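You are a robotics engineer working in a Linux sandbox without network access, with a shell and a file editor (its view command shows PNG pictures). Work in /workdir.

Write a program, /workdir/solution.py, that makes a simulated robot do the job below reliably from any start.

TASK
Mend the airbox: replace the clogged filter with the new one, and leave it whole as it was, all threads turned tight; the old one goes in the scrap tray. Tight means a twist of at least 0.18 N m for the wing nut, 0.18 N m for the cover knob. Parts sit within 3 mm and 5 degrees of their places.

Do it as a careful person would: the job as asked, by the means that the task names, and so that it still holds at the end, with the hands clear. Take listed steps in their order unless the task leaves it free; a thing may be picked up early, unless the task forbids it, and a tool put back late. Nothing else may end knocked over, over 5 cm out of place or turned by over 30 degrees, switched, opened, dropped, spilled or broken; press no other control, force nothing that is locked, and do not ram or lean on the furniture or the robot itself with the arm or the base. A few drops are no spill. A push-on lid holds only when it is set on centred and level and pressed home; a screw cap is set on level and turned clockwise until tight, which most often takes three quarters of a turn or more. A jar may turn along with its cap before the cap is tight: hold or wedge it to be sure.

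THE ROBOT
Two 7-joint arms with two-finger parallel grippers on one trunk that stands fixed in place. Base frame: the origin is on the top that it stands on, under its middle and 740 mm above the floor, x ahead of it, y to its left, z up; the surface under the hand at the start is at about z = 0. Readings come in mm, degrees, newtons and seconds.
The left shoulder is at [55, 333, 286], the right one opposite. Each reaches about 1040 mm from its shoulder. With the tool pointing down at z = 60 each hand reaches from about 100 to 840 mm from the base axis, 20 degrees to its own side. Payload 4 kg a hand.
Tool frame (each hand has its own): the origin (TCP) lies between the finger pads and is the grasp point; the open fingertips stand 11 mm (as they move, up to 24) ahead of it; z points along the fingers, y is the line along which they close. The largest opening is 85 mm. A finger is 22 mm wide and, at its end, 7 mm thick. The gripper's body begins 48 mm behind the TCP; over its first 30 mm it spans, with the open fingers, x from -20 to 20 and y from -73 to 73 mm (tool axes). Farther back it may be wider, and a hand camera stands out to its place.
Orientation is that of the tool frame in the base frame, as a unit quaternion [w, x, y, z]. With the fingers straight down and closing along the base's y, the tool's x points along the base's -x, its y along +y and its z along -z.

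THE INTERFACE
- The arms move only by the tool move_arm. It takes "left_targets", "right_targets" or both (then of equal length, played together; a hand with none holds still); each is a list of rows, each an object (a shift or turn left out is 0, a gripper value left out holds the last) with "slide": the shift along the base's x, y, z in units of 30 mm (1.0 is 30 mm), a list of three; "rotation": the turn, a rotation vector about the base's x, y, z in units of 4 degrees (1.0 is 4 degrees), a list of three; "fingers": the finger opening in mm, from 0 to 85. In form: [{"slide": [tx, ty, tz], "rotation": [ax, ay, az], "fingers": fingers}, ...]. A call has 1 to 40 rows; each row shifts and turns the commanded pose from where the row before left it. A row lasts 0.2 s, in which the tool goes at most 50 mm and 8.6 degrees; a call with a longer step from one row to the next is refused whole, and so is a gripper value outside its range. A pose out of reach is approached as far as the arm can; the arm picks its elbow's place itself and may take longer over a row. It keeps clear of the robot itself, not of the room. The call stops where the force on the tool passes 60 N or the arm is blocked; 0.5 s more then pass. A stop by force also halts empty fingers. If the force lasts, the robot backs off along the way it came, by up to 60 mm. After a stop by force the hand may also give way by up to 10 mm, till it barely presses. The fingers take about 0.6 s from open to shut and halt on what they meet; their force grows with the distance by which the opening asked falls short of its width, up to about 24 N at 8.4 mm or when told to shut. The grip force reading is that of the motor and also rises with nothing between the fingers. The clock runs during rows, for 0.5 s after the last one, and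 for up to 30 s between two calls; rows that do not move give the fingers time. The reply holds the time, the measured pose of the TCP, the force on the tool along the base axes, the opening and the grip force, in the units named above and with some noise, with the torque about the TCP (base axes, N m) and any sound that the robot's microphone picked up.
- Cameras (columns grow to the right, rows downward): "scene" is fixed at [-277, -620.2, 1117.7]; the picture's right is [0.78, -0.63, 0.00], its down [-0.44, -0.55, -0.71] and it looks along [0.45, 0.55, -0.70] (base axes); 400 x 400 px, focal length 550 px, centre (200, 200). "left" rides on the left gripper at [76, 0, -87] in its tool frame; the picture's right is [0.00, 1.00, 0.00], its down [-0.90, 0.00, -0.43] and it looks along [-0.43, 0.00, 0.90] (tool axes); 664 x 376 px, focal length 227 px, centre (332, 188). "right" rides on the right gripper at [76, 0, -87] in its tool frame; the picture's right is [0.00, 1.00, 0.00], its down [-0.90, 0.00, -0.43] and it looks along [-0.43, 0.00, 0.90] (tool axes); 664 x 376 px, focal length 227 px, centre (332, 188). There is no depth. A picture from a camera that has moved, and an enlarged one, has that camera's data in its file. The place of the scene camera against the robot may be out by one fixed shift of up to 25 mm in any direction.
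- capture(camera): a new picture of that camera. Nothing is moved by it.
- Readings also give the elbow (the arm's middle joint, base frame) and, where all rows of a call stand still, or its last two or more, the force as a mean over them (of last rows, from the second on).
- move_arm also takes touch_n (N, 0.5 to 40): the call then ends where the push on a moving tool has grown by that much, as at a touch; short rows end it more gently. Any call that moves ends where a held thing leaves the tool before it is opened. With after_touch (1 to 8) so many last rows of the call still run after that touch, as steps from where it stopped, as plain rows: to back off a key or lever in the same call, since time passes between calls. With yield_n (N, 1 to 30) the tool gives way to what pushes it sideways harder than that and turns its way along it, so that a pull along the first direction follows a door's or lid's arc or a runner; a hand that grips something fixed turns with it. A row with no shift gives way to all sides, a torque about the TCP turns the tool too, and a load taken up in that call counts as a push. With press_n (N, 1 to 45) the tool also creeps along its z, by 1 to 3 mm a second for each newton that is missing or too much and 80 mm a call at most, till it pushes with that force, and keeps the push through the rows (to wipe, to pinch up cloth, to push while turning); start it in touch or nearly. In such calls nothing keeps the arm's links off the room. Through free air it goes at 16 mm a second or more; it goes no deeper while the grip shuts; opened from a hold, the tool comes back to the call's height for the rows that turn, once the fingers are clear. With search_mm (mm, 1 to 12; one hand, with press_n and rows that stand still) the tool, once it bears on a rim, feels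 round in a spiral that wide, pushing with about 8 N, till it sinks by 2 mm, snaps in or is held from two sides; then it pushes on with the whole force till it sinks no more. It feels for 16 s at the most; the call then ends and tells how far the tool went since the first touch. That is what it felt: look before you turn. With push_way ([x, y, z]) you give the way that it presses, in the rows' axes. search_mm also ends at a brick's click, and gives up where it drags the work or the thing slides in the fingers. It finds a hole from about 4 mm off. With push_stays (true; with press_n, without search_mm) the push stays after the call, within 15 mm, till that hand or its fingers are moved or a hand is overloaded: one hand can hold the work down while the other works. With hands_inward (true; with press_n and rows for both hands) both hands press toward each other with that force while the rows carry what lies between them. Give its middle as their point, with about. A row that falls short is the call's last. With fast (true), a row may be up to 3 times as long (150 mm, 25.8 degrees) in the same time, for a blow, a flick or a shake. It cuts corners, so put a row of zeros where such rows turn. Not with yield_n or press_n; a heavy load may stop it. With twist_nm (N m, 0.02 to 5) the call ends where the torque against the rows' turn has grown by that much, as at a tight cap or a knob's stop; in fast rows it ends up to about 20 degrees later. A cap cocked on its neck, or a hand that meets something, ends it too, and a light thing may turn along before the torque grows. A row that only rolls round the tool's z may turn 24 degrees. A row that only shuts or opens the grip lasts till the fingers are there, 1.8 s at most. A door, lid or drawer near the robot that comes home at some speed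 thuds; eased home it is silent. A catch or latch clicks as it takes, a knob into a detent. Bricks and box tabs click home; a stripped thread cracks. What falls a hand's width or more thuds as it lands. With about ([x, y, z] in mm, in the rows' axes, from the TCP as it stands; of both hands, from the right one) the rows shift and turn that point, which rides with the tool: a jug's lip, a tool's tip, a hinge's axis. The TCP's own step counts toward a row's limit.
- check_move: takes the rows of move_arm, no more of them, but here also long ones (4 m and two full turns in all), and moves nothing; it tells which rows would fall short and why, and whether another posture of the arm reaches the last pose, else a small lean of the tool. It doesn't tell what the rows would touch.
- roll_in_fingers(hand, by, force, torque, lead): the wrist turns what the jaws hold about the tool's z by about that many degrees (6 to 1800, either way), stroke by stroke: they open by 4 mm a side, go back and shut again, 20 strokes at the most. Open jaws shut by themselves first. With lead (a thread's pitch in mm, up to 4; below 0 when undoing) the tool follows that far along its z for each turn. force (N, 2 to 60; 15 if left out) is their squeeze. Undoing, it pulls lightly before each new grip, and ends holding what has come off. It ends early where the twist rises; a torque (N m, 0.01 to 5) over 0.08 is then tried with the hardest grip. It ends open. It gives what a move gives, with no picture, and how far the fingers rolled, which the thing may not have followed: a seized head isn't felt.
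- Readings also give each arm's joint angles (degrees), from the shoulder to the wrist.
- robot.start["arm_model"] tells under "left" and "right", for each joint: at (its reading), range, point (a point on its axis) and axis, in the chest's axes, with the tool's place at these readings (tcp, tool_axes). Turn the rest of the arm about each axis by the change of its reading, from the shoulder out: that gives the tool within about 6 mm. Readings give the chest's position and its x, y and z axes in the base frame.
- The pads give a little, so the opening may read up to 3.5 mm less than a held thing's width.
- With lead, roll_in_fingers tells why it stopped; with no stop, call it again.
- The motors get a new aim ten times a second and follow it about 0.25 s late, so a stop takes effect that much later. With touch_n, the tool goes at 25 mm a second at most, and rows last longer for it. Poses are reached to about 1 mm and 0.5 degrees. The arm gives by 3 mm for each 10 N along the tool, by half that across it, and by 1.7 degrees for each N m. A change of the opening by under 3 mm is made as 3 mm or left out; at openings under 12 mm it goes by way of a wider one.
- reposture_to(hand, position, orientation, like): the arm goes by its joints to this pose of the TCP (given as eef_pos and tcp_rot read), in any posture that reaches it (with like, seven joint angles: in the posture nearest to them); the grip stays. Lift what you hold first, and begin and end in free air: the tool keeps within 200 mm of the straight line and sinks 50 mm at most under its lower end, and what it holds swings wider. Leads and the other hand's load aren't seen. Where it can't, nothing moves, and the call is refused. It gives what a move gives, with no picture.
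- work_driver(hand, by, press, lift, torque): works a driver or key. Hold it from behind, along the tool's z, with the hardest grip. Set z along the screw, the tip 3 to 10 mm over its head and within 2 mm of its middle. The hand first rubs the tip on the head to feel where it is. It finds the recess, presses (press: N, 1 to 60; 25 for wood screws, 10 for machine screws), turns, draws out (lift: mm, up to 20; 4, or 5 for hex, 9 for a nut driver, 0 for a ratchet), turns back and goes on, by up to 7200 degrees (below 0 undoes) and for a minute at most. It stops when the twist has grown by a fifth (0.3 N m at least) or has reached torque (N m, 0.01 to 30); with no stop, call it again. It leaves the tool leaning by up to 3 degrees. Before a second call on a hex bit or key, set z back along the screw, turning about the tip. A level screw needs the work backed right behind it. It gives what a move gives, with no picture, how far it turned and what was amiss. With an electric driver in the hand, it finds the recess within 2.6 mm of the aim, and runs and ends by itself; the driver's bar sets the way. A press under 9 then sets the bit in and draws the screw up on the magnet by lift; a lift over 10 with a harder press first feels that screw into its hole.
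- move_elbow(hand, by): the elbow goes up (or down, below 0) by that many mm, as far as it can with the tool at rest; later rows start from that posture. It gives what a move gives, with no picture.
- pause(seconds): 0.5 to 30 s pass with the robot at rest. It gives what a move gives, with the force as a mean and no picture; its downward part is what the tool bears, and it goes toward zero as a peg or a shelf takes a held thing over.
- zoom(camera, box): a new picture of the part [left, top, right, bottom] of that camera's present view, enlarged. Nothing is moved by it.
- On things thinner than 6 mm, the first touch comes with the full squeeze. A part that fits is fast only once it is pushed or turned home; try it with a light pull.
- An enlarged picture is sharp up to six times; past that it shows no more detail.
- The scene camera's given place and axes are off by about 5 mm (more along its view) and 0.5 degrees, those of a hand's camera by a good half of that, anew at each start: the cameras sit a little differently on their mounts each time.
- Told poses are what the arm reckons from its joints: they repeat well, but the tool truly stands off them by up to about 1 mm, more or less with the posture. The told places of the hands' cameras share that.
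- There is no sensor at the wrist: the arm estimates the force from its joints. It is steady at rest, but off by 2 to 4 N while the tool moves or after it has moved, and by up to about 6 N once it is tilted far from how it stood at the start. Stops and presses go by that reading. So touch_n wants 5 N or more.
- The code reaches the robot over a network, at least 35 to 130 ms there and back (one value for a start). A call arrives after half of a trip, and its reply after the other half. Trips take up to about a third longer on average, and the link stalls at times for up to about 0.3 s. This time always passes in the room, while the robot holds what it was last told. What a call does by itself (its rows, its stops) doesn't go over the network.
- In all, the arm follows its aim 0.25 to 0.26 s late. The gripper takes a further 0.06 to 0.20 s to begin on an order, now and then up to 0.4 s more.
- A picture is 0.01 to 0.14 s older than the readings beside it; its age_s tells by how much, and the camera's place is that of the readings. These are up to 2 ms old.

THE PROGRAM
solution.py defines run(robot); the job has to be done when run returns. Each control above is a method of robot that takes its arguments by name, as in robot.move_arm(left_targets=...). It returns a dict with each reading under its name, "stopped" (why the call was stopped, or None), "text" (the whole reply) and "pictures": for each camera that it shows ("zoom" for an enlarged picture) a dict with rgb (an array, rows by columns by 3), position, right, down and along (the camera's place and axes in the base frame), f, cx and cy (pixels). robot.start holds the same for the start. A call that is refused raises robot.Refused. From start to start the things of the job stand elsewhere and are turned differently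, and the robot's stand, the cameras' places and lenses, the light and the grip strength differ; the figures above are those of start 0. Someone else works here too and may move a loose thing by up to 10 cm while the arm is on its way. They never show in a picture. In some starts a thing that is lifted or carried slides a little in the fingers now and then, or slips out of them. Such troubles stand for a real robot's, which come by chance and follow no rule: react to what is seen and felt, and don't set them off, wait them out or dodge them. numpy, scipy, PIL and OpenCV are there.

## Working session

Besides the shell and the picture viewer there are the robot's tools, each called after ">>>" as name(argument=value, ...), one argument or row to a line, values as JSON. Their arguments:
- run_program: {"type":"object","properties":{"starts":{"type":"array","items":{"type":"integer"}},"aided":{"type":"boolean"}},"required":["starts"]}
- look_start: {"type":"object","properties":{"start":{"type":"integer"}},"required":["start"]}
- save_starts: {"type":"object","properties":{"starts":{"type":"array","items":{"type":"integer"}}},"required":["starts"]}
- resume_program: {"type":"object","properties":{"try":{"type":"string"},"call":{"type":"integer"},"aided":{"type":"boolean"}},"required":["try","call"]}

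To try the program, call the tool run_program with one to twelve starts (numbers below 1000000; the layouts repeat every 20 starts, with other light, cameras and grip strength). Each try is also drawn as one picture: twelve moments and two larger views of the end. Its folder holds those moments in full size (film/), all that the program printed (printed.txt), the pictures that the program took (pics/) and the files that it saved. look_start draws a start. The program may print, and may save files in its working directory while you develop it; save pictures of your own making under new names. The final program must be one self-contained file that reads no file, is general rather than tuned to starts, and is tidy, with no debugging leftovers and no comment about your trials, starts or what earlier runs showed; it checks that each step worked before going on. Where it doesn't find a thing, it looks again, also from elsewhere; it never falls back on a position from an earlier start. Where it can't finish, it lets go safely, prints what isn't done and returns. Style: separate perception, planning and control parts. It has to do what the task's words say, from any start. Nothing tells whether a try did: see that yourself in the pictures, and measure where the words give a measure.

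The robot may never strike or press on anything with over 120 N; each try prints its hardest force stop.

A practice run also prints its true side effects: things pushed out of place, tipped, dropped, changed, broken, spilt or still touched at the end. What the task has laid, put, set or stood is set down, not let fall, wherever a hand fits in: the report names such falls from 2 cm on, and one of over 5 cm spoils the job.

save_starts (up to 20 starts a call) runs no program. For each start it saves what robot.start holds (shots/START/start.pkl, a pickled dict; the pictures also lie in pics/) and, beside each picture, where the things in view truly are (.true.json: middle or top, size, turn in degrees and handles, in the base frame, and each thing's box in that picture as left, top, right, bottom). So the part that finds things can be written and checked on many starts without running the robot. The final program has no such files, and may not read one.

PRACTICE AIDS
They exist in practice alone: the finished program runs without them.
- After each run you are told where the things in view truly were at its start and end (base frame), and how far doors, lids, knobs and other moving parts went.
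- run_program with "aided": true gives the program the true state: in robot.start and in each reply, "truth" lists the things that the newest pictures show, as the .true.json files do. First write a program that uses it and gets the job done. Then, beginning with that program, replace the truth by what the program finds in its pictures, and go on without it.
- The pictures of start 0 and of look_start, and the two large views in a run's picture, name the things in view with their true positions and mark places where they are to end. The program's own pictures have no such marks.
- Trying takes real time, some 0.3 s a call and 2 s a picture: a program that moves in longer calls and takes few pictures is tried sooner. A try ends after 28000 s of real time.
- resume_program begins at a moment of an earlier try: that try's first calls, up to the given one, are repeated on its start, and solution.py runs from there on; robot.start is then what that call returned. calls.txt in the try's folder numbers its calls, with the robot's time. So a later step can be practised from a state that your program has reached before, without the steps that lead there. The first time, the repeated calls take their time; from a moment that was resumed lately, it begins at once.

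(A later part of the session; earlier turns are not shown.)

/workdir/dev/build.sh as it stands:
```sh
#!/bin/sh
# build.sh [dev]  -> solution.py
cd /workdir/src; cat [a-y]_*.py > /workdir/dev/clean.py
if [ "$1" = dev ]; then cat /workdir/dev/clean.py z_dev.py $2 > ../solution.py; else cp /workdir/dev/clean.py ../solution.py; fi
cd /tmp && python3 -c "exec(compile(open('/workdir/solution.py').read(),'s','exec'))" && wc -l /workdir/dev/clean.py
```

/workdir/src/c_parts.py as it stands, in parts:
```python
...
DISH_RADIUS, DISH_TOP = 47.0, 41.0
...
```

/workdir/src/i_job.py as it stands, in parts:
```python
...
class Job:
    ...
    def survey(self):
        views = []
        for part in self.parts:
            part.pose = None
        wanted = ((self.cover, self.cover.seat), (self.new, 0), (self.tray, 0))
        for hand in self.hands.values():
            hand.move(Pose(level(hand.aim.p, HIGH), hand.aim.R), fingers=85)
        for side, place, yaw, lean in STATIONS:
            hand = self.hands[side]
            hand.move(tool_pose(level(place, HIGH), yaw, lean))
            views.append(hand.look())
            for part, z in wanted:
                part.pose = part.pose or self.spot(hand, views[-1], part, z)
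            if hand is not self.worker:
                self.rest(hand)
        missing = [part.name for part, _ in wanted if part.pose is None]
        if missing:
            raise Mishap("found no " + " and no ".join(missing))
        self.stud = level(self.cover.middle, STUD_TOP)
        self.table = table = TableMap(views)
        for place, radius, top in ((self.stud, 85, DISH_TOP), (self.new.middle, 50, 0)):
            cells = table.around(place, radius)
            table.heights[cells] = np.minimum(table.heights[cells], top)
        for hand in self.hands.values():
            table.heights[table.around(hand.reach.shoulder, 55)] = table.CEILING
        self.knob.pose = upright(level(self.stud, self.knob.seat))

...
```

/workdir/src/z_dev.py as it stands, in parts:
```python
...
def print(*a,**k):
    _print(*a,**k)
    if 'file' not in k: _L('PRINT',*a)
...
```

```bash
cd /workdir; cat dev/t7.py dev/vt.py; ls runs | tail -40; ls shots/0 shots/0/pics; cat shots/0/pics/000_scene.true.json | head -120
```

```text
from vt import *
import time
exec(open('clean.py').read(),ns); globals().update(ns)
np.set_printoptions(precision=1,suppress=True,linewidth=200)
P=make_parts()
for k in (1,2,6,8):
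    vs=[view(f'/workdir/runs/012_start{k}/sv_{s}') for s in 'lrm']
    for v in vs: c,r=v.table_pixels().T; v.grey=np.median(v.rgb[r,c],0)
    v=vs[2]
    for part,z,n in ((P[1],36,'airbox cover'),(P[5],0,'new filter'),(P[6],0,'scrap tray')):
        pl=likely_places(v,part,z+part.shape.middle[2]); print(k,n,v.truth[n]['centre'],np.array(pl)[:5,:2].round().tolist())
    t=time.time(); T=TableMap(vs); print(time.time()-t)
    cv2.imwrite(f'/tmp/h{k}.png',cv2.applyColorMap((T.heights[::-1,::-1]*.9).astype(np.uint8),cv2.COLORMAP_TURBO))
mont([cv2.resize(cv2.imread(f'/tmp/h{k}.png'),None,fx=2.2,fy=2.2,interpolation=0) for k in (1,2,6,8)],2)
# offline helpers
import sys,pickle,glob,cv2,numpy as np
ns={}
def load_src(*names):
    src=''.join(open(f'/workdir/src/{n}.py').read() for n in names); exec(compile(src,'src','exec'),ns); return ns
def pic(path):
    d=pickle.load(open(path+'.pkl','rb'))
    if 'rgb' not in d: d['rgb']=cv2.imread(path+'.png')[...,::-1].copy()
    return d
def view(path,mount=None,w=None):
    d=pic(path); Pose=ns['Pose']
    if 'R' in d: tool=Pose(d['p'],d['R']); w=d['w']
    else:
        Rc=np.column_stack([d['right'],d['down'],d['along']]); Rt=np.column_stack([[0,1,0],[-.903,0,-.43],[-.43,0,.903]])
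        R=Rc@Rt.T; tool=Pose(d['position']-R@[76,0,-87],R); w=w or 85
    v=ns['View'](d,tool,w,mount or Pose(),d.get('grey',np.array([135,128,117.]))); v.raw=d['rgb']; v.truth={t['name']:t for t in (d.get('truth') or [])}; v.name=path
    return v
def overlay(v,items,crop=True,s=1):
    im=np.ascontiguousarray(v.raw[...,::-1]); 
    if s!=1: im=cv2.resize(im,None,fx=s,fy=s,interpolation=cv2.INTER_CUBIC)
    for k,(sh,po) in enumerate(items):
        _,px,n=v.contour(sh,po,[it for j,it in enumerate(items) if j!=k])
        for p in px: cv2.circle(im,tuple(np.round(((p+.5)*s-.5)*8).astype(int)),7,(0,255,0),-1,cv2.LINE_AA,3)
    im=im[::-1,::-1]; h,w=im.shape[:2]
    return np.ascontiguousarray(im[:,(w-h)//2:(w+h)//2] if crop and w>h else im)
def mont(ims,c,name='/workdir/dev/v.png',s=1):
    if s!=1: ims=[cv2.resize(i,None,fx=s,fy=s,interpolation=cv2.INTER_AREA) for i in ims]
    H=max(i.shape[0] for i in ims); W=max(i.shape[1] for i in ims)
    out=np.zeros((H*((len(ims)+c-1)//c),W*c,3),np.uint8)
    for k,i in enumerate(ims): out[k//c*H:k//c*H+i.shape[0],k%c*W:k%c*W+i.shape[1]]=i
    cv2.imwrite(name,out)
002_start0
003_start0
004_start0
005_start0
006_start0
007_start0
008_start0
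009_start0
010_start0
011_start0
012_start1
012_start10
012_start11
012_start12
012_start2
012_start3
012_start4
012_start5
012_start6
012_start7
012_start8
012_start9
013_start1
013_start2
014_start1
014_start2
shots/0:
pics
start.pkl

shots/0/pics:
000_left.json
000_left.png
000_left.true.json
000_right.json
000_right.png
000_right.true.json
000_scene.json
000_scene.png
000_scene.true.json
{"time_s": 0.0, "things": [{"name": "new filter", "centre": [425.0, 236.0, 25.0], "size": [58.0, 58.0, 50.0], "yaw": -55.0, "tilt": 0, "foot_top_z": [0.0, 50.0], "box": [194, 185, 214, 211]}, {"name": "airbox cover", "centre": [250.0, 150.0, 80.0], "size": [82.0, 82.0, 88.0], "yaw": -90.0, "tilt": 0, "foot_top_z": [36.0, 124.0], "box": [155, 214, 188, 255]}, {"name": "cover knob", "centre": [250.0, 150.0, 136.0], "size": [36.0, 35.0, 23.0], "yaw": -90.0, "tilt": 0, "foot_top_z": [124.0, 147.0], "box": [164, 208, 178, 222]}, {"name": "scrap tray", "top": [370.0, -230.0, 4.0], "size": [140.0, 110.0], "yaw": -90.0}, {"name": "leaflet", "centre": [612.0, 242.0, 133.0], "size": [420.0, 193.0, 265.0], "yaw": -89.0, "tilt": 0, "foot_top_z": [0.0, 265.0], "box": [182, 63, 325, 215]}, {"name": "ball bearing", "centre": [290.0, -90.0, 7.0], "size": [42.0, 42.0, 14.0], "yaw": -85.0, "tilt": 0, "foot_top_z": [0.0, 14.0], "box": [237, 293, 255, 311]}]}
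```

```bash
cd /workdir; dev/build.sh dev; cd dev; sed -i "s/v.truth\[n\]\['centre'\]/v.truth[n].get('centre') or v.truth[n].get('top')/" t7.py; sed -i "s/v=ns\['View'\](d,tool,w,mount or Pose(),/v=ns['View'](d,tool,w,mount or (Pose(*d['mount']) if 'mount' in d else Pose()),/" vt.py; python3 t7.py
```

```text
1362 /workdir/dev/clean.py
1 airbox cover [150.0, 50.0, 80.0] [[149.0, 47.0]]
1 new filter [165.0, 319.0, 25.0] [[164.0, 324.0], [684.0, -509.0], [619.0, 76.0]]
1 scrap tray [270.0, -330.0, 4.0] [[268.0, -333.0], [153.0, 69.0], [156.0, 158.0], [25.0, -608.0], [24.0, -4.0]]
0.1277916431427002
2 airbox cover [200.0, -50.0, 80.0] [[200.0, -48.0]]
2 new filter [306.0, -39.0, 25.0] [[306.0, -38.0], [709.0, -463.0], [699.0, 504.0]]
2 scrap tray [320.0, -430.0, 4.0] [[320.0, -377.0], [200.0, -51.0], [201.0, 44.0], [22.0, 1.0], [308.0, -37.0]]
0.15055203437805176
6 airbox cover [283.0, 212.0, 80.0] [[276.0, 193.0], [255.0, -557.0]]
6 new filter [362.0, 444.0, 25.0] [[365.0, 454.0], [259.0, -598.0], [731.0, -560.0]]
6 scrap tray [99.0, -141.0, 4.0] [[98.0, -142.0], [299.0, 235.0], [364.0, 456.0], [138.0, 15.0], [68.0, 392.0]]
0.14189696311950684
8 airbox cover [200.0, -50.0, 80.0] [[200.0, -48.0]]
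8 new filter [221.0, 322.0, 25.0] [[225.0, 334.0], [707.0, -498.0], [718.0, 499.0], [629.0, 160.0], [749.0, 149.0]]
8 scrap tray [320.0, -430.0, 4.0] [[314.0, -429.0], [315.0, -379.0], [201.0, -51.0], [201.0, 17.0], [23.0, 4.0]]
0.14049959182739258
```

View /workdir/dev/v.png

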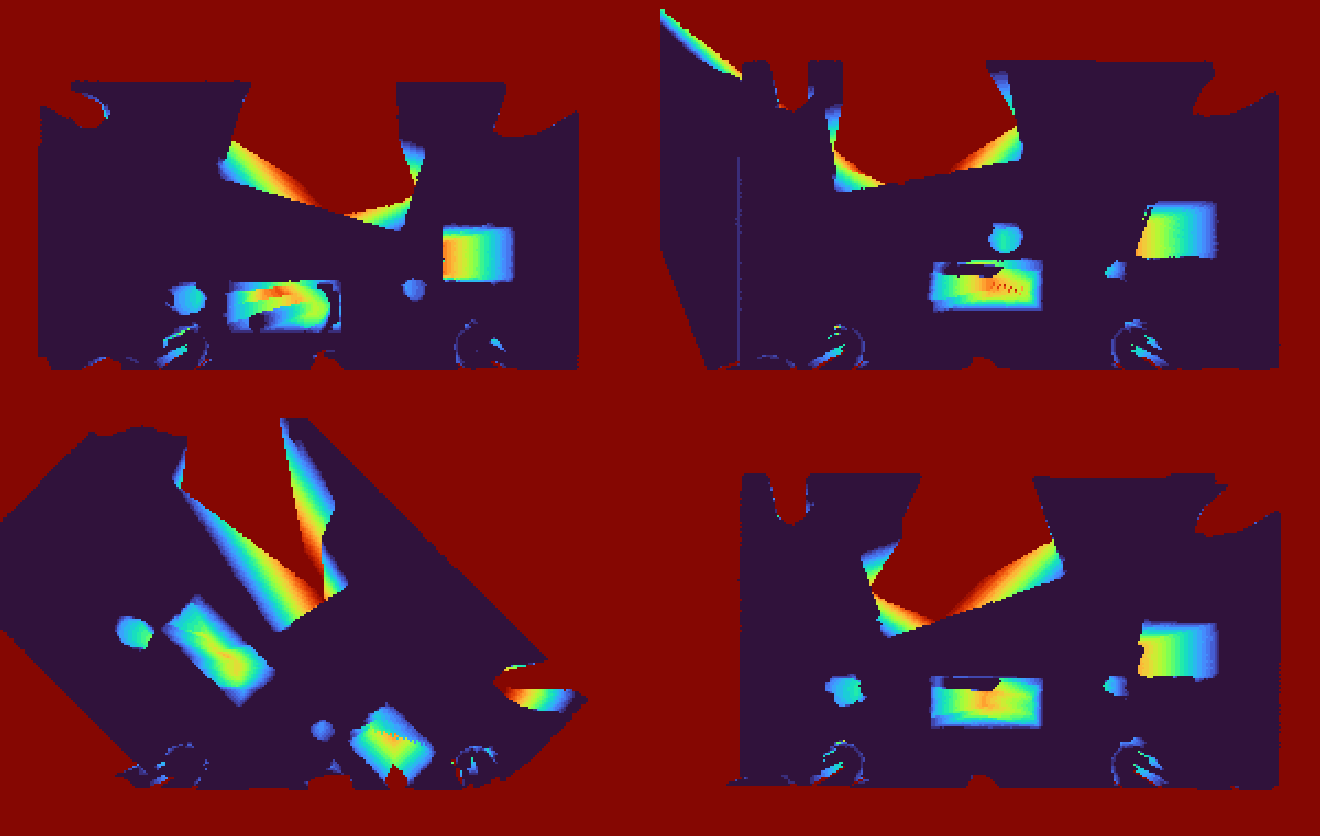

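```bash
cd /workdir; python3 - <<'E'
import re
p='src/i_job.py'; s=open(p).read()
s=s.replace("for place, radius, top in ((self.stud, 85, DISH_TOP), (self.new.middle, 50, 0)):","for place, radius, top in ((self.stud, 85, DISH_TOP), (self.new.middle, 50, 0),\n                                   (self.tray.middle, 105, self.tray.shape.height)):")
open(p,'w').write(s)
E
dev/build.sh dev
```

```text
1363 /workdir/dev/clean.py
```

>>> run_program(
  starts=[0,1,2,3,4,5,6,7],
  aided=true,
)

```text
start 0: the program ran to its end; ended at 589 s after 382 calls; force stops 0; side effects: none; picture: runs/015_start0/film.png
truly, at the start (base frame, mm): new filter middle [425.0, 236.0, 25.0], turned -55.0 degrees; airbox cover middle [250.0, 150.0, 80.0], turned -90.0 degrees; cover knob middle [250.0, 150.0, 136.0], turned -90.0 degrees; scrap tray top [370.0, -230.0, 4.0], turned -90.0 degrees; leaflet middle [612.0, 242.0, 133.0], turned -89.0 degrees; ball bearing middle [290.0, -90.0, 7.0], turned -85.0 degrees
truly, at the end (base frame, mm): new filter middle [425.0, 236.0, 25.0], turned -55.0 degrees; filter retainer middle [141.0, 72.0, 6.0], turned -90.0 degrees; airbox cover middle [201.0, -11.0, 44.0], turned -90.0 degrees; wing nut middle [379.0, 70.0, 10.0], turned 131.0 degrees; cover knob middle [100.0, 129.0, 12.0], turned -90.0 degrees; clogged filter middle [401.0, 149.0, 25.0], turned -150.0 degrees; scrap tray top [370.0, -230.0, 4.0], turned -90.0 degrees; scrap tray middle [370.0, -230.0, 15.0], turned -90.0 degrees
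put the clogged filter in the scrap tray: the tray is not where it was
put the clogged filter in the scrap tray: the fingers met something on their way down
put the clogged filter in the scrap tray: the tray is not where it was
put the clogged filter in the scrap tray: the tray is not where it was
put the clogged filter in the scrap tray: the tray is not where it was
put the clogged filter in the scrap tray: the tray is not where it was
Not done: put the clogged filter in the scrap tray; put on the new filter; put on the retainer; put on the wing nut; put on the cover; put on the cover knob

start 1: the program ran to its end; ended at 1030 s after 713 calls; force stops 0; side effects: none; picture: runs/015_start1/film.png
truly, at the start (base frame, mm): new filter middle [165.0, 319.0, 25.0], turned -180.0 degrees; airbox cover middle [150.0, 50.0, 80.0], turned -90.0 degrees; cover knob middle [150.0, 50.0, 136.0], turned -90.0 degrees; scrap tray top [270.0, -330.0, 4.0], turned -90.0 degrees; leaflet middle [476.0, 17.0, 133.0], turned -107.0 degrees; spray can middle [590.0, 550.0, 98.0], turned -100.0 degrees
truly, at the end (base frame, mm): new filter middle [150.0, 50.0, 61.0], turned -133.0 degrees; airbox cover middle [150.0, 50.0, 80.0], turned -90.0 degrees; cover knob middle [150.0, 50.0, 136.0], turned -94.0 degrees; clogged filter middle [270.0, -331.0, 29.0], turned -60.0 degrees; scrap tray top [270.0, -330.0, 4.0], turned -90.0 degrees; oil bottle middle [570.0, -430.0, 102.0], turned -80.0 degrees; scrap tray middle [270.0, -330.0, 15.0], turned -90.0 degrees
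The wing nut holds 0.66 N m.
The cover knob holds 0.32 N m.
The airbox is mended.

start 2: the program ran to its end; ended at 102 s after 92 calls; force stops 0; side effects: none; picture: runs/015_start2/film.png
truly, at the start (base frame, mm): new filter middle [306.0, -39.0, 25.0], turned -51.0 degrees; airbox cover middle [200.0, -50.0, 80.0], turned -90.0 degrees; cover knob middle [200.0, -50.0, 136.0], turned -90.0 degrees; scrap tray top [320.0, -430.0, 4.0], turned -90.0 degrees; leaflet middle [545.0, 149.0, 133.0], turned -79.0 degrees; ball bearing middle [240.0, -290.0, 7.0], turned -85.0 degrees; scrap tray middle [320.0, -430.0, 15.0], turned -90.0 degrees
truly, at the end (base frame, mm): new filter middle [306.0, -39.0, 25.0], turned -51.0 degrees; airbox cover middle [200.0, -50.0, 80.0], turned -90.0 degrees; cover knob middle [200.0, -50.0, 136.0], turned -90.0 degrees; scrap tray top [320.0, -430.0, 4.0], turned -90.0 degrees; scrap tray middle [320.0, -430.0, 15.0], turned -90.0 degrees; ball bearing middle [240.0, -290.0, 7.0], turned -85.0 degrees
look over the table: the left arm did not get where it was sent
look over the table: the left arm did not get where it was sent
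measure the airbox: the right arm did not get where it was sent
measure the airbox: the right arm did not get where it was sent
measure the airbox: the right arm did not get where it was sent
measure the airbox: the right arm did not get where it was sent
measure the airbox: the right arm did not get where it was sent
measure the airbox: the right arm did not get where it was sent
Not done: measure the airbox; take off the cover knob; take off the cover; take off the wing nut; take off the retainer; put the clogged filter in the scrap tray; put on the new filter; put on the retainer; put on the wing nut; put on the cover; put on the cover knob

start 3: the program ran to its end; ended at 663 s after 519 calls; force stops 0; side effects: none; picture: runs/015_start3/film.png
truly, at the start (base frame, mm): new filter middle [320.0, 273.0, 25.0], turned 65.0 degrees; airbox cover middle [200.0, 100.0, 80.0], turned -90.0 degrees; cover knob middle [200.0, 100.0, 136.0], turned -90.0 degrees; scrap tray top [320.0, -280.0, 4.0], turned -90.0 degrees; leaflet middle [557.0, 80.0, 133.0], turned -94.0 degrees; ball bearing middle [240.0, -140.0, 7.0], turned -85.0 degrees
truly, at the end (base frame, mm): new filter middle [200.0, 100.0, 61.0], turned 168.0 degrees; filter retainer middle [-25.0, 231.0, 6.0], turned -87.0 degrees; airbox cover middle [340.0, 71.0, 44.0], turned -90.0 degrees; wing nut middle [179.0, -50.0, 10.0], turned 102.0 degrees; cover knob middle [80.0, 150.0, 12.0], turned -85.0 degrees; clogged filter middle [317.0, -280.0, 29.0], turned 120.0 degrees; scrap tray top [320.0, -280.0, 4.0], turned -90.0 degrees; scrap tray middle [320.0, -280.0, 15.0], turned -90.0 degrees
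take off the retainer: it slipped out of the fingers
put on the retainer: the fingers did not close on it squarely
put on the retainer: it is nowhere to be seen
put on the retainer: it is nowhere to be seen
put on the retainer: it is nowhere to be seen
put on the retainer: it is nowhere to be seen
put on the retainer: it is nowhere to be seen
Not done: put on the retainer; put on the wing nut; put on the cover; put on the cover knob

start 4: the program ran to its end; ended at 638 s after 502 calls; force stops 0; side effects: none; picture: runs/015_start4/film.png
truly, at the start (base frame, mm): new filter middle [331.0, 351.0, 25.0], turned -113.0 degrees; airbox cover middle [200.0, 150.0, 80.0], turned -90.0 degrees; cover knob middle [200.0, 150.0, 136.0], turned -90.0 degrees; scrap tray top [320.0, -230.0, 4.0], turned -90.0 degrees; leaflet middle [577.0, 367.0, 133.0], turned -86.0 degrees; ball bearing middle [240.0, -90.0, 7.0], turned -85.0 degrees; spray can middle [640.0, 650.0, 98.0], turned -100.0 degrees; scrap tray middle [320.0, -230.0, 15.0], turned -90.0 degrees
truly, at the end (base frame, mm): new filter middle [331.0, 351.0, 25.0], turned -113.0 degrees; filter retainer middle [380.0, 190.0, 6.0], turned -120.0 degrees; airbox cover middle [341.0, 50.0, 44.0], turned -90.0 degrees; wing nut middle [181.0, -9.0, 10.0], turned 134.0 degrees; cover knob middle [40.0, 151.0, 12.0], turned -85.0 degrees; clogged filter middle [190.0, 182.0, 70.0], turned -173.0 degrees; scrap tray top [320.0, -230.0, 4.0], turned -90.0 degrees; oil bottle middle [620.0, -330.0, 102.0], turned -80.0 degrees; scrap tray middle [320.0, -230.0, 15.0], turned -90.0 degrees
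put the clogged filter in the scrap tray: the right arm did not get where it was sent
clearing the right hand: the right arm did not get where it was sent
put the clogged filter in the scrap tray: it is nowhere to be seen
put the clogged filter in the scrap tray: it is nowhere to be seen
put the clogged filter in the scrap tray: it is nowhere to be seen
put the clogged filter in the scrap tray: it is nowhere to be seen
put the clogged filter in the scrap tray: it is nowhere to be seen
Not done: put the clogged filter in the scrap tray; put on the new filter; put on the retainer; put on the wing nut; put on the cover; put on the cover knob

start 5: the program ran to its end; ended at 1040 s after 690 calls; force stops 0; side effects: none; picture: runs/015_start5/film.png
truly, at the start (base frame, mm): new filter middle [243.0, 462.0, 25.0], turned 7.0 degrees; airbox cover middle [250.0, 150.0, 80.0], turned -90.0 degrees; cover knob middle [250.0, 150.0, 136.0], turned -90.0 degrees; scrap tray top [370.0, -230.0, 4.0], turned -90.0 degrees; leaflet middle [516.0, 349.0, 133.0], turned -100.0 degrees; ball bearing middle [290.0, -90.0, 7.0], turned -85.0 degrees; scrap tray middle [370.0, -230.0, 15.0], turned -90.0 degrees
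truly, at the end (base frame, mm): new filter middle [251.0, 150.0, 61.0], turned 0.0 degrees; airbox cover middle [251.0, 150.0, 80.0], turned -85.0 degrees; cover knob middle [250.0, 150.0, 136.0], turned -100.0 degrees; clogged filter middle [371.0, -230.0, 29.0], turned 69.0 degrees; scrap tray top [370.0, -230.0, 4.0], turned -90.0 degrees; scrap tray middle [370.0, -230.0, 15.0], turned -90.0 degrees
put on the new filter: it is not to be seen in the fingers
clearing the left hand: it is not to be seen in the fingers
The wing nut holds 0.46 N m.
put on the cover: it slipped out of the fingers
The cover knob holds 0.33 N m.
The airbox is mended.

start 6: the program ran to its end; ended at 1124 s after 736 calls; force stops 0; side effects: none; picture: runs/015_start6/film.png
truly, at the start (base frame, mm): new filter middle [362.0, 444.0, 25.0], turned 11.0 degrees; airbox cover middle [283.0, 212.0, 80.0], turned -135.0 degrees; cover knob middle [283.0, 212.0, 136.0], turned -135.0 degrees; scrap tray top [99.0, -141.0, 4.0], turned -135.0 degrees; leaflet middle [592.0, 156.0, 133.0], turned -147.0 degrees
truly, at the end (base frame, mm): new filter middle [283.0, 212.0, 61.0], turned -43.0 degrees; airbox cover middle [283.0, 213.0, 80.0], turned -135.0 degrees; cover knob middle [283.0, 212.0, 136.0], turned -161.0 degrees; clogged filter middle [98.0, -143.0, 29.0], turned 120.0 degrees; scrap tray top [99.0, -141.0, 4.0], turned -135.0 degrees; oil bottle middle [240.0, -424.0, 102.0], turned -125.0 degrees
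put on the new filter: it slipped out of the fingers
The wing nut holds 0.57 N m.
The cover knob holds 0.60 N m.
The airbox is mended.

start 7: the program ran to its end; ended at 642 s after 490 calls; force stops 0; side effects: none; picture: runs/015_start7/film.png
truly, at the start (base frame, mm): new filter middle [258.0, 256.0, 25.0], turned 24.0 degrees; airbox cover middle [200.0, -50.0, 80.0], turned -90.0 degrees; cover knob middle [200.0, -50.0, 136.0], turned -90.0 degrees; scrap tray top [320.0, -430.0, 4.0], turned -90.0 degrees; leaflet middle [544.0, 134.0, 133.0], turned -78.0 degrees; ball bearing middle [240.0, -290.0, 7.0], turned -85.0 degrees
truly, at the end (base frame, mm): new filter middle [258.0, 256.0, 25.0], turned 24.0 degrees; filter retainer middle [40.0, 171.0, 6.0], turned -90.0 degrees; airbox cover middle [339.0, -169.0, 44.0], turned -120.0 degrees; wing nut middle [341.0, 49.0, 10.0], turned -23.0 degrees; cover knob middle [340.0, -50.0, 12.0], turned -118.0 degrees; clogged filter middle [338.0, 179.0, 29.0], turned 59.0 degrees; scrap tray top [320.0, -430.0, 4.0], turned -90.0 degrees; scrap tray middle [320.0, -430.0, 15.0], turned -90.0 degrees; ball bearing middle [240.0, -290.0, 7.0], turned -85.0 degrees
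put the clogged filter in the scrap tray: the tray is not where it was
put the clogged filter in the scrap tray: the tray is not where it was
clearing the right hand: it is not to be seen in the fingers
put the clogged filter in the scrap tray: it is nowhere to be seen
put the clogged filter in the scrap tray: it is nowhere to be seen
put the clogged filter in the scrap tray: it is nowhere to be seen
put the clogged filter in the scrap tray: it is nowhere to be seen
Not done: put the clogged filter in the scrap tray; put on the new filter; put on the retainer; put on the wing nut; put on the cover; put on the cover knob
```

```bash
cd /workdir/runs; ls 015_start0 | head -20; ls 015_start0 | wc -l; du -sh 015_start1; cut -c1-260 015_start2/log.txt | head -40
```

```text
calls.txt
film
film.png
heights.npy
log.txt
pics
printed.txt
r002.pkl
r003.pkl
r004.pkl
r008.pkl
r009.pkl
r010.pkl
r011.pkl
r012.pkl
r013.pkl
r014.pkl
r015.pkl
r016.pkl
r017.pkl
183
71M	015_start1
#1 t1 r survey>move 1 [ 329.3 -320.8  420. ] yaw 0 w 85.3 F [-1.6  0.7  1.7] Mz 0.04 J [ 93.  57.  21. 146.] 
#2 t3 l survey>move 3 [542.  -14.8 403.9] yaw 0 w 85.3 F [ 0.5  1.  -0.2] Mz 0.01 J [ 35.  -1.   1. 144.] 
#3 t3 l survey>move 1 [542.1 -14.7 405.5] yaw 0 w 85.3 F [ 0.1  0.7 -0.2] Mz 0.11 J [ 35.  -1.   1. 144.] 
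#4 t4 l survey>move 1 [541.4 -14.1 408. ] yaw 0 w 85.3 F [0.4 0.2 0.2] Mz 0.03 J [ 35.  -1.   1. 144.] 
PRINT look over the table: the left arm did not get where it was sent
#5 t5 r let_go>withdraw>fingers 3 [ 329.3 -320.7  420.1] yaw 0 w 85.3 F [-1.5  0.9  1.7] Mz 0.04 J [ 93.  57.  21. 146.] 
#6 t6 r let_go>withdraw>rise 1 [ 329.3 -320.7  420.1] yaw 0 w 85.3 F [-1.3  0.9  1.9] Mz 0.04 J [ 93.  57.  21. 146.] 
#7 t7 l let_go>withdraw>fingers 3 [541.5 -14.1 408.1] yaw 0 w 85.3 F [ 0.  -0.7 -0.1] Mz 0.06 J [ 35.  -1.   1. 144.] 
#8 t8 l let_go>withdraw>rise 1 [541.4 -14.1 408.1] yaw 0 w 85.3 F [-0.1 -0.8 -0.1] Mz 0.06 J [ 35.  -1.   1. 144.] 
#9 t9 r survey>move 1 [ 329.3 -320.7  420.1] yaw 0 w 85.3 F [-1.7  0.8  1.9] Mz 0.04 J [ 93.  57.  21. 146.] 
#10 t10 l survey>move 1 [540.9 -13.3 411.9] yaw 0 w 85.3 F [ 0.5 -0.8 -0.8] Mz 0.11 J [ 35.  -1.   1. 144.] 
#11 t10 l survey>move 1 [540.1 -12.5 414.3] yaw 0 w 85.3 F [ 0.1  0.  -0.5] Mz 0.24 J [ 35.  -1.   1. 144.] 
#12 t11 l survey>move 1 [539.8 -12.6 415.2] yaw 0 w 85.3 F [ 0.  -0.6 -0.9] Mz 0.19 J [ 35.  -1.   1. 144.] 
PRINT look over the table: the left arm did not get where it was sent
#13 t12 r let_go>withdraw>fingers 3 [ 329.3 -320.7  420.1] yaw 0 w 85.3 F [-1.6  0.7  1.7] Mz 0.04 J [ 93.  57.  21. 146.] 
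#14 t13 r let_go>withdraw>rise 1 [ 329.3 -320.7  420.1] yaw 0 w 85.3 F [-1.5  0.8  1.8] Mz 0.04 J [ 93.  57.  21. 146.] 
#15 t14 l let_go>withdraw>fingers 3 [539.9 -12.7 415.2] yaw 0 w 85.3 F [ 0.1 -0.6 -0.7] Mz 0.18 J [ 35.  -1.   1. 144.] 
#16 t15 l let_go>withdraw>rise 1 [539.9 -12.7 415.3] yaw 0 w 85.3 F [-0.1 -0.5 -0.8] Mz 0.17 J [ 35.  -1.   1. 144.] 
#17 t16 r survey>move 1 [ 329.3 -320.7  420.1] yaw 0 w 85.3 F [-1.5  0.9  1.8] Mz 0.05 J [ 93.  57.  21. 146.] 
#18 t16 l survey>move 1 [539.2 -12.  419.1] yaw 0 w 85.3 F [ 0.1  0.2 -1.7] Mz -0.03 J [ 35.  -1.   1. 144.] 
#19 t22 l survey>move 23 [359.7 380.2 420. ] yaw -180 w 85.3 F [ 0.5 -1.1 -0.5] Mz 0.15 J [18. 23.  3.  6.] 
   v002 recognise survey>spot cover met [np.float64(0.44)] [206.16 -48.1   39.73] tilt 0.0 spin 0 col 0.85 T [200.0, -50.0, 80.0] [36.0, 124.0] -90.0 0 0.2s
   v003 recognise survey>spot new filter met [np.float64(0.45)] [312.69 -37.91   3.19] tilt 0.0 spin -0 col 0.68 T [306.0, -39.0, 25.0] [0.0, 50.0] -51.0 0 0.1s
   v004 recognise survey>spot scrap tray met [np.float64(0.13), np.float64(0.17), np.float64(0.09)] NONE T [320.0, -430.0, 15.0] [0.0, 30.0] -90.0 0 1.3s
   v005 recognise survey>spot scrap tray met [np.float64(0.46), np.float64(0.14), np.float64(0.32)] [208.52  68.18   2.9 ] tilt 0.0 spin 90 col 1.00 T [320.0, -430.0, 15.0] [0.0, 30.0] -90.0 0 0.9s
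#25 t25 l survey>rest>fly>move 1 [360.  379.7 420. ] yaw 180 w 85.3 F [ 0.4 -1.2 -0.3] Mz 0.13 J [18. 23.  3.  6.] 
#26 t27 l survey>rest>fly>move 5 [279.2 560.6 420.1] yaw 180 w 85.3 F [ 0.7 -1.6  0.7] Mz 0.24 J [ 4. 50.  0. 47.] 
#27 t29 r survey>move 8 [279.2   0.6 419. ] yaw 0 w 85.3 F [-2.   0.4  0.5] Mz -0.08 J [ 80.  54. -26. 146.] 
#29 t34 r survey>move 23 [381.4  39.  419.7] yaw 180 w 85.3 F [-1.7  0.2  1.3] Mz -0.03 J [ 94.  98. -43. -16.] 
#31 t36 r survey>move 7 [ 360.4 -260.7  419.6] yaw -180 w 85.3 F [-1.1  0.6 -2. ] Mz 0.08 J [112. 132. -20.  18.] 
#33 t43 r measure>travel>move 27 [206.  -47.3 290. ] yaw 33 w 85.3 F [-0.2 -2.3  0.7] Mz 0.05 J [167.  99.   9. 142.] 
#35 t45 r measure>travel>move 5 [207.4 -47.1 226.7] yaw 6 w 85.3 F [-2.3 -1.2  0.1] Mz 0.11 J [175.  91.  31.  89.] 
#36 t46 r measure>travel>move 2 [208.2 -46.8 224.4] yaw 5 w 85.3 F [-1.8  0.2  1.3] Mz -0.03 J [176.  91.  32.  86.] 
#37 t46 r measure>travel>move 2 [208.8 -47.7 218.2] yaw 2 w 85.3 F [-2.3 -0.1  1.2] Mz -0.02 J [176.  89.  34.  80.] 
PRINT measure the airbox: the right arm did not get where it was sent
#38 t47 r let_go>withdraw>fingers 3 [208.8 -47.5 218.5] yaw 2 w 85.3 F [-2.1  0.   1.2] Mz -0.02 J [176.  89.  34.  80.] 
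#39 t48 r let_go>withdraw>rise 1 [208.8 -47.5 218.4] yaw 2 w 85.3 F [-2.1 -0.1  1.2] Mz -0.02 J [176.  89.  34.  80.] 
#40 t49 l let_go>withdraw>fingers 3 [280.  560.  420.1] yaw 180 w 85.3 F [ 0.1 -1.3  0.2] Mz 0.25 J [ 4. 50.  1. 47.] 
#41 t50 l let_go>withdraw>rise 1 [280.  560.  420.1] yaw 180 w 85.3 F [ 0.  -1.3  0.2] Mz 0.25 J [ 4. 50.  1. 47.] 
#42 t52 r measure>travel>move 4 [206.9 -47.8 290.9] yaw 34 w 85.3 F [-0.9  0.  -1.1] Mz 0.03 J [174.  74.  35. 106.] 
```

```bash
cd /workdir/runs; cut -c1-200 015_start2/log.txt | sed -n 40,200p | grep -v let_go; head -c 1500 015_start2/calls.txt; python3 -c "
import pickle
d=pickle.load(open('/workdir/shots/2/start.pkl','rb'))
print({k:v for k,v in d.items() if k not in('pictures','text')})"
```

```text
#42 t52 r measure>travel>move 4 [206.9 -47.8 290.9] yaw 34 w 85.3 F [-0.9  0.  -1.1] Mz 0.03 J [174.  74.  35. 106.] 
#44 t53 r measure>travel>move 5 [206.8 -47.9 224.2] yaw 6 w 85.3 F [-1.3  0.1  0.8] Mz 0.06 J [176.  92.  31.  88.] 
#45 t54 r measure>travel>move 2 [207.9 -47.5 222.6] yaw 4 w 85.3 F [-1.6  0.4  1. ] Mz -0.04 J [175.  91.  32.  86.] 
#46 t54 r measure>travel>move 2 [207.9 -47.7 216.5] yaw 1 w 85.3 F [-1.2  0.4 -0.1] Mz 0.03 J [175.  97.  27.  90.] 
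PRINT measure the airbox: the right arm did not get where it was sent
#51 t60 r measure>travel>move 5 [207.7 -47.9 290. ] yaw 33 w 85.3 F [-2.4  0.2 -0.4] Mz 0.02 J [170.  79.  29. 115.] 
#53 t61 r measure>travel>move 5 [206.8 -48.2 226.2] yaw 6 w 85.3 F [-1.5 -1.2  1.5] Mz 0.02 J [175.  91.  31.  89.] 
#54 t62 r measure>travel>move 2 [207.6 -48.8 220. ] yaw 3 w 85.3 F [-2.  -0.3  0.4] Mz 0.12 J [175.  90.  33.  83.] 
#55 t63 r measure>travel>move 2 [208.4 -48.7 217.9] yaw 2 w 85.3 F [-1.5  0.3  1.4] Mz 0.06 J [175.  91.  32.  83.] 
PRINT measure the airbox: the right arm did not get where it was sent
#60 t68 r measure>travel>move 4 [206.4 -47.4 290.3] yaw 33 w 85.3 F [-1.6 -0.1 -1.1] Mz -0.05 J [173.  76.  34. 108.] 
#62 t70 r measure>travel>move 5 [207.5 -47.7 224.4] yaw 5 w 85.3 F [-1.   1.1  1.1] Mz 0.03 J [175.  89.  33.  85.] 
#63 t70 r measure>travel>move 2 [208.1 -47.4 221.1] yaw 4 w 85.3 F [-0.8  0.2  1.2] Mz 0.06 J [175.  95.  28.  90.] 
#64 t71 r measure>travel>move 2 [208.  -48.7 216.1] yaw 1 w 85.3 F [-0.2  1.   2.1] Mz 0.08 J [176.  90.  34.  80.] 
PRINT measure the airbox: the right arm did not get where it was sent
#69 t77 r measure>travel>move 5 [206.2 -48.2 290.8] yaw 33 w 85.3 F [-1.1  0.3 -1.7] Mz -0.11 J [174.  75.  34. 107.] 
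#71 t78 r measure>travel>move 5 [206.6 -48.3 223.5] yaw 5 w 85.3 F [-1.5  0.8  0.9] Mz 0.05 J [176.  92.  31.  88.] 
#72 t79 r measure>travel>move 2 [207.  -49.3 217.3] yaw 2 w 85.3 F [-1.8 -0.1  0.6] Mz 0.0 J [175.  96.  28.  90.] 
#73 t80 r measure>travel>move 2 [207.4 -49.2 215.9] yaw 1 w 85.3 F [-1.1  0.4  0.5] Mz 0.01 J [175.  94.  30.  86.] 
PRINT measure the airbox: the right arm did not get where it was sent
#78 t85 r measure>travel>move 4 [206.2 -48.3 290.1] yaw 33 w 85.3 F [-0.7  0.4  0.2] Mz 0.05 J [172.  77.  32. 111.] 
#80 t86 r measure>travel>move 5 [206.7 -47.3 226.9] yaw 6 w 85.3 F [-2.  -1.8  0.7] Mz 0.13 J [175.  91.  30.  89.] 
#81 t87 r measure>travel>move 2 [208.  -47.  224.6] yaw 5 w 85.3 F [-1.9 -0.5  1.1] Mz 0.01 J [175.  91.  32.  87.] 
#82 t88 r measure>travel>move 2 [207.8 -48.7 217.3] yaw 2 w 85.3 F [-2.8  0.   0.8] Mz -0.01 J [175.  92.  32.  84.] 
PRINT measure the airbox: the right arm did not get where it was sent
PRINT Not done: measure the airbox; take off the cover knob; take off the cover; take off the wing nut; take off the retainer; put the clogged filter in the scrap tray; put on the new filter; put on t
1 1.3 s move_arm
2 2.6 s move_arm
3 3.3 s move_arm
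4 4.2 s move_arm
5 5.3 s move_arm
6 6.1 s move_arm
7 7.2 s move_arm
8 8.0 s move_arm
9 8.8 s move_arm
10 9.5 s move_arm
11 10.3 s move_arm
12 11.0 s move_arm
13 12.2 s move_arm
14 12.9 s move_arm
15 14.1 s move_arm
16 14.8 s move_arm
17 15.6 s move_arm
18 16.5 s move_arm
19 21.8 s move_arm
20 21.9 s capture
21 22.0 s zoom
22 22.3 s zoom
23 22.5 s zoom
24 23.5 s zoom
25 25.2 s move_arm
26 26.8 s move_arm
27 29.0 s move_arm
28 29.1 s capture
29 34.2 s move_arm
30 34.3 s capture
31 36.4 s move_arm
32 36.5 s capture
33 42.7 s move_arm
34 42.8 s zoom
35 44.7 s move_arm
36 45.5 s move_arm
37 46.2 s move_arm
38 47.4 s move_arm
39 48.2 s move_arm
40 49.3 s move_arm
41 50.1 s move_arm
42 51.5 s move_arm
43 51.6 s zoom
44 53.0 s move_arm
45 53.8 s move_arm
46 54.5 s move_arm
47 55.7 s move_arm
48 56.4 s move_arm
49 57.6 s move_arm
50 58.3 s move_arm
51 59.9 s move_arm
52 60.0 s zoom
53 61.4 s move_arm
54 62.2 s move_arm
55 62.9 s move_arm
56 64.1 s move_arm
57 64.8 s move_arm
58 66.0 s move_arm
59 66.8 s move_arm
60 68.2 s move_arm
61 68.2 s zoom
62 69.6 s move_arm
63 70.4 s move_arm
64 71.2 s move_arm
65 72.4 s move_arm
66 73.2 s move_arm
67 74.3 s move_arm
68 75.1 s move_arm
69 76.6 s move_arm
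70 76.7 s zoom
71 78.1 s move_arm
72 78.8 s move_arm
73 79.6 s move_arm
74 80.8 s move_arm
75 81.5 s move_arm
76 82.7 s move_arm
77 83.4 s move_arm
78 84.8 s move_arm
79 84.8 s zoom
80 86.2 s move_arm
81 87.0 s move_arm
82 87.8 s move_arm
83 88{'stopped': None, 'time_s': 0.0, 'left_eef_pos': [543.2, -15.2, 328.6], 'left_tcp_rot': [0.0, -0.001, 1.0, 0.0], 'left_contact_force': [0.0, 0.1, 0.0], 'left_moment': [-0.03, 0.0, -0.02], 'left_width': 85.3, 'left_grasp_force': 0.0, 'left_joint angles': [32.6, 42.5, -8.4, 40.4, 5.7, 97.4, 141.9], 'left_elbow': [302.2, 182.3, 596.8], 'right_eef_pos': [329.5, -320.6, 428.2], 'right_tcp_rot': [0.0, 0.0, 1.0, 0.0], 'right_contact_force': [0.0, 0.1, 0.3], 'right_moment': [-0.02, -0.01, 0.01], 'right_width': 85.3, 'right_grasp_force': 0.0, 'right_joint angles': [93.2, -24.3, 57.3, 91.2, 20.7, 101.7, 146.2], 'right_elbow': [77.9, -496.9, 672.1], 'chest position': [-0.2, 0.2, 285.8], 'chest axes': [[1.0, 0.0004, 0.0], [-0.0004, 1.0, 0.0], [0.0, 0.0, 1.0]], 'arm_model': {'left': {'at': [32.56, 42.47, -8.42, 40.37, 5.73, 97.39, 141.9], 'range': [[-175.0, 175.0], [-126.0, 126.0], [-175.0, 175.0], [2.0, 145.0], [-175.0, 175.0], [-117.0, 117.0], [-175.0, 175.0]], 'point': [[60.0, 330.0, -128.3], [62.9, 334.5, 0.0], [186.0, 263.4, 155.2], [301.8, 182.0, 311.0], [460.6, 49.7, 338.6], [543.2, -15.2, 352.3], [543.2, -15.4, 184.9]], 'axis': [[0.0, 0.0, -1.0], [0.5382, 0.8428, 0.0], [0.5691, -0.3634, 0.7376], [0.6234, 0.7756, -0.0988], [0.7808, -0.6112, 0.1294], [0.6163, 0.7875, 0.0002], [0.0007, -0.0003, -1.0]], 'slides': [False, False, False, False, False, False, False], 'tcp': [543.3, -15.4, 42.8], 'tool_axes': [[-1.0, -0.0009, -0.0007], [-0.0009, 1.0, -0.0004], [0.0007, -0.0003, -1.0]]}, 'right': {'at': [93.15, -24.27, 57.34, 91.15, 20.73, 101.73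, 146.16], 'range': [[-175.0, 175.0], [-126.0, 126.0], [-175.0, 175.0], [2.0, 145.0], [-175.0, 175.0], [-117.0, 117.0], [-175.0, 175.0]], 'point': [[60.0, -330.0, -128.3], [65.4, -329.7, 0.0], [76.5, -415.7, 191.8], [77.5, -497.4, 385.8], [243.3, -378.9, 430.4], [329.3, -321.0, 452.0], [329.3, -320.9, 284.5]], 'axis': [[0.0, 0.0, 1.0], [-0.9985, -0.055, 0.0], [-0.0226, 0.4104, -0.9116], [-0.581, 0.7367, 0.3461], [-0.813, -0.5456, -0.2034], [-0.5572, 0.8304, -0.0005], [-0.0003, 0.0003, 1.0]], 'slides': [False, False, False, False, False, False, False], 'tcp': [329.3, -320.9, 142.5], 'tool_axes': [[-1.0, -0.0004, -0.0003], [-0.0004, 1.0, -0.0003], [0.0003, -0.0003, -1.0]]}}}
```

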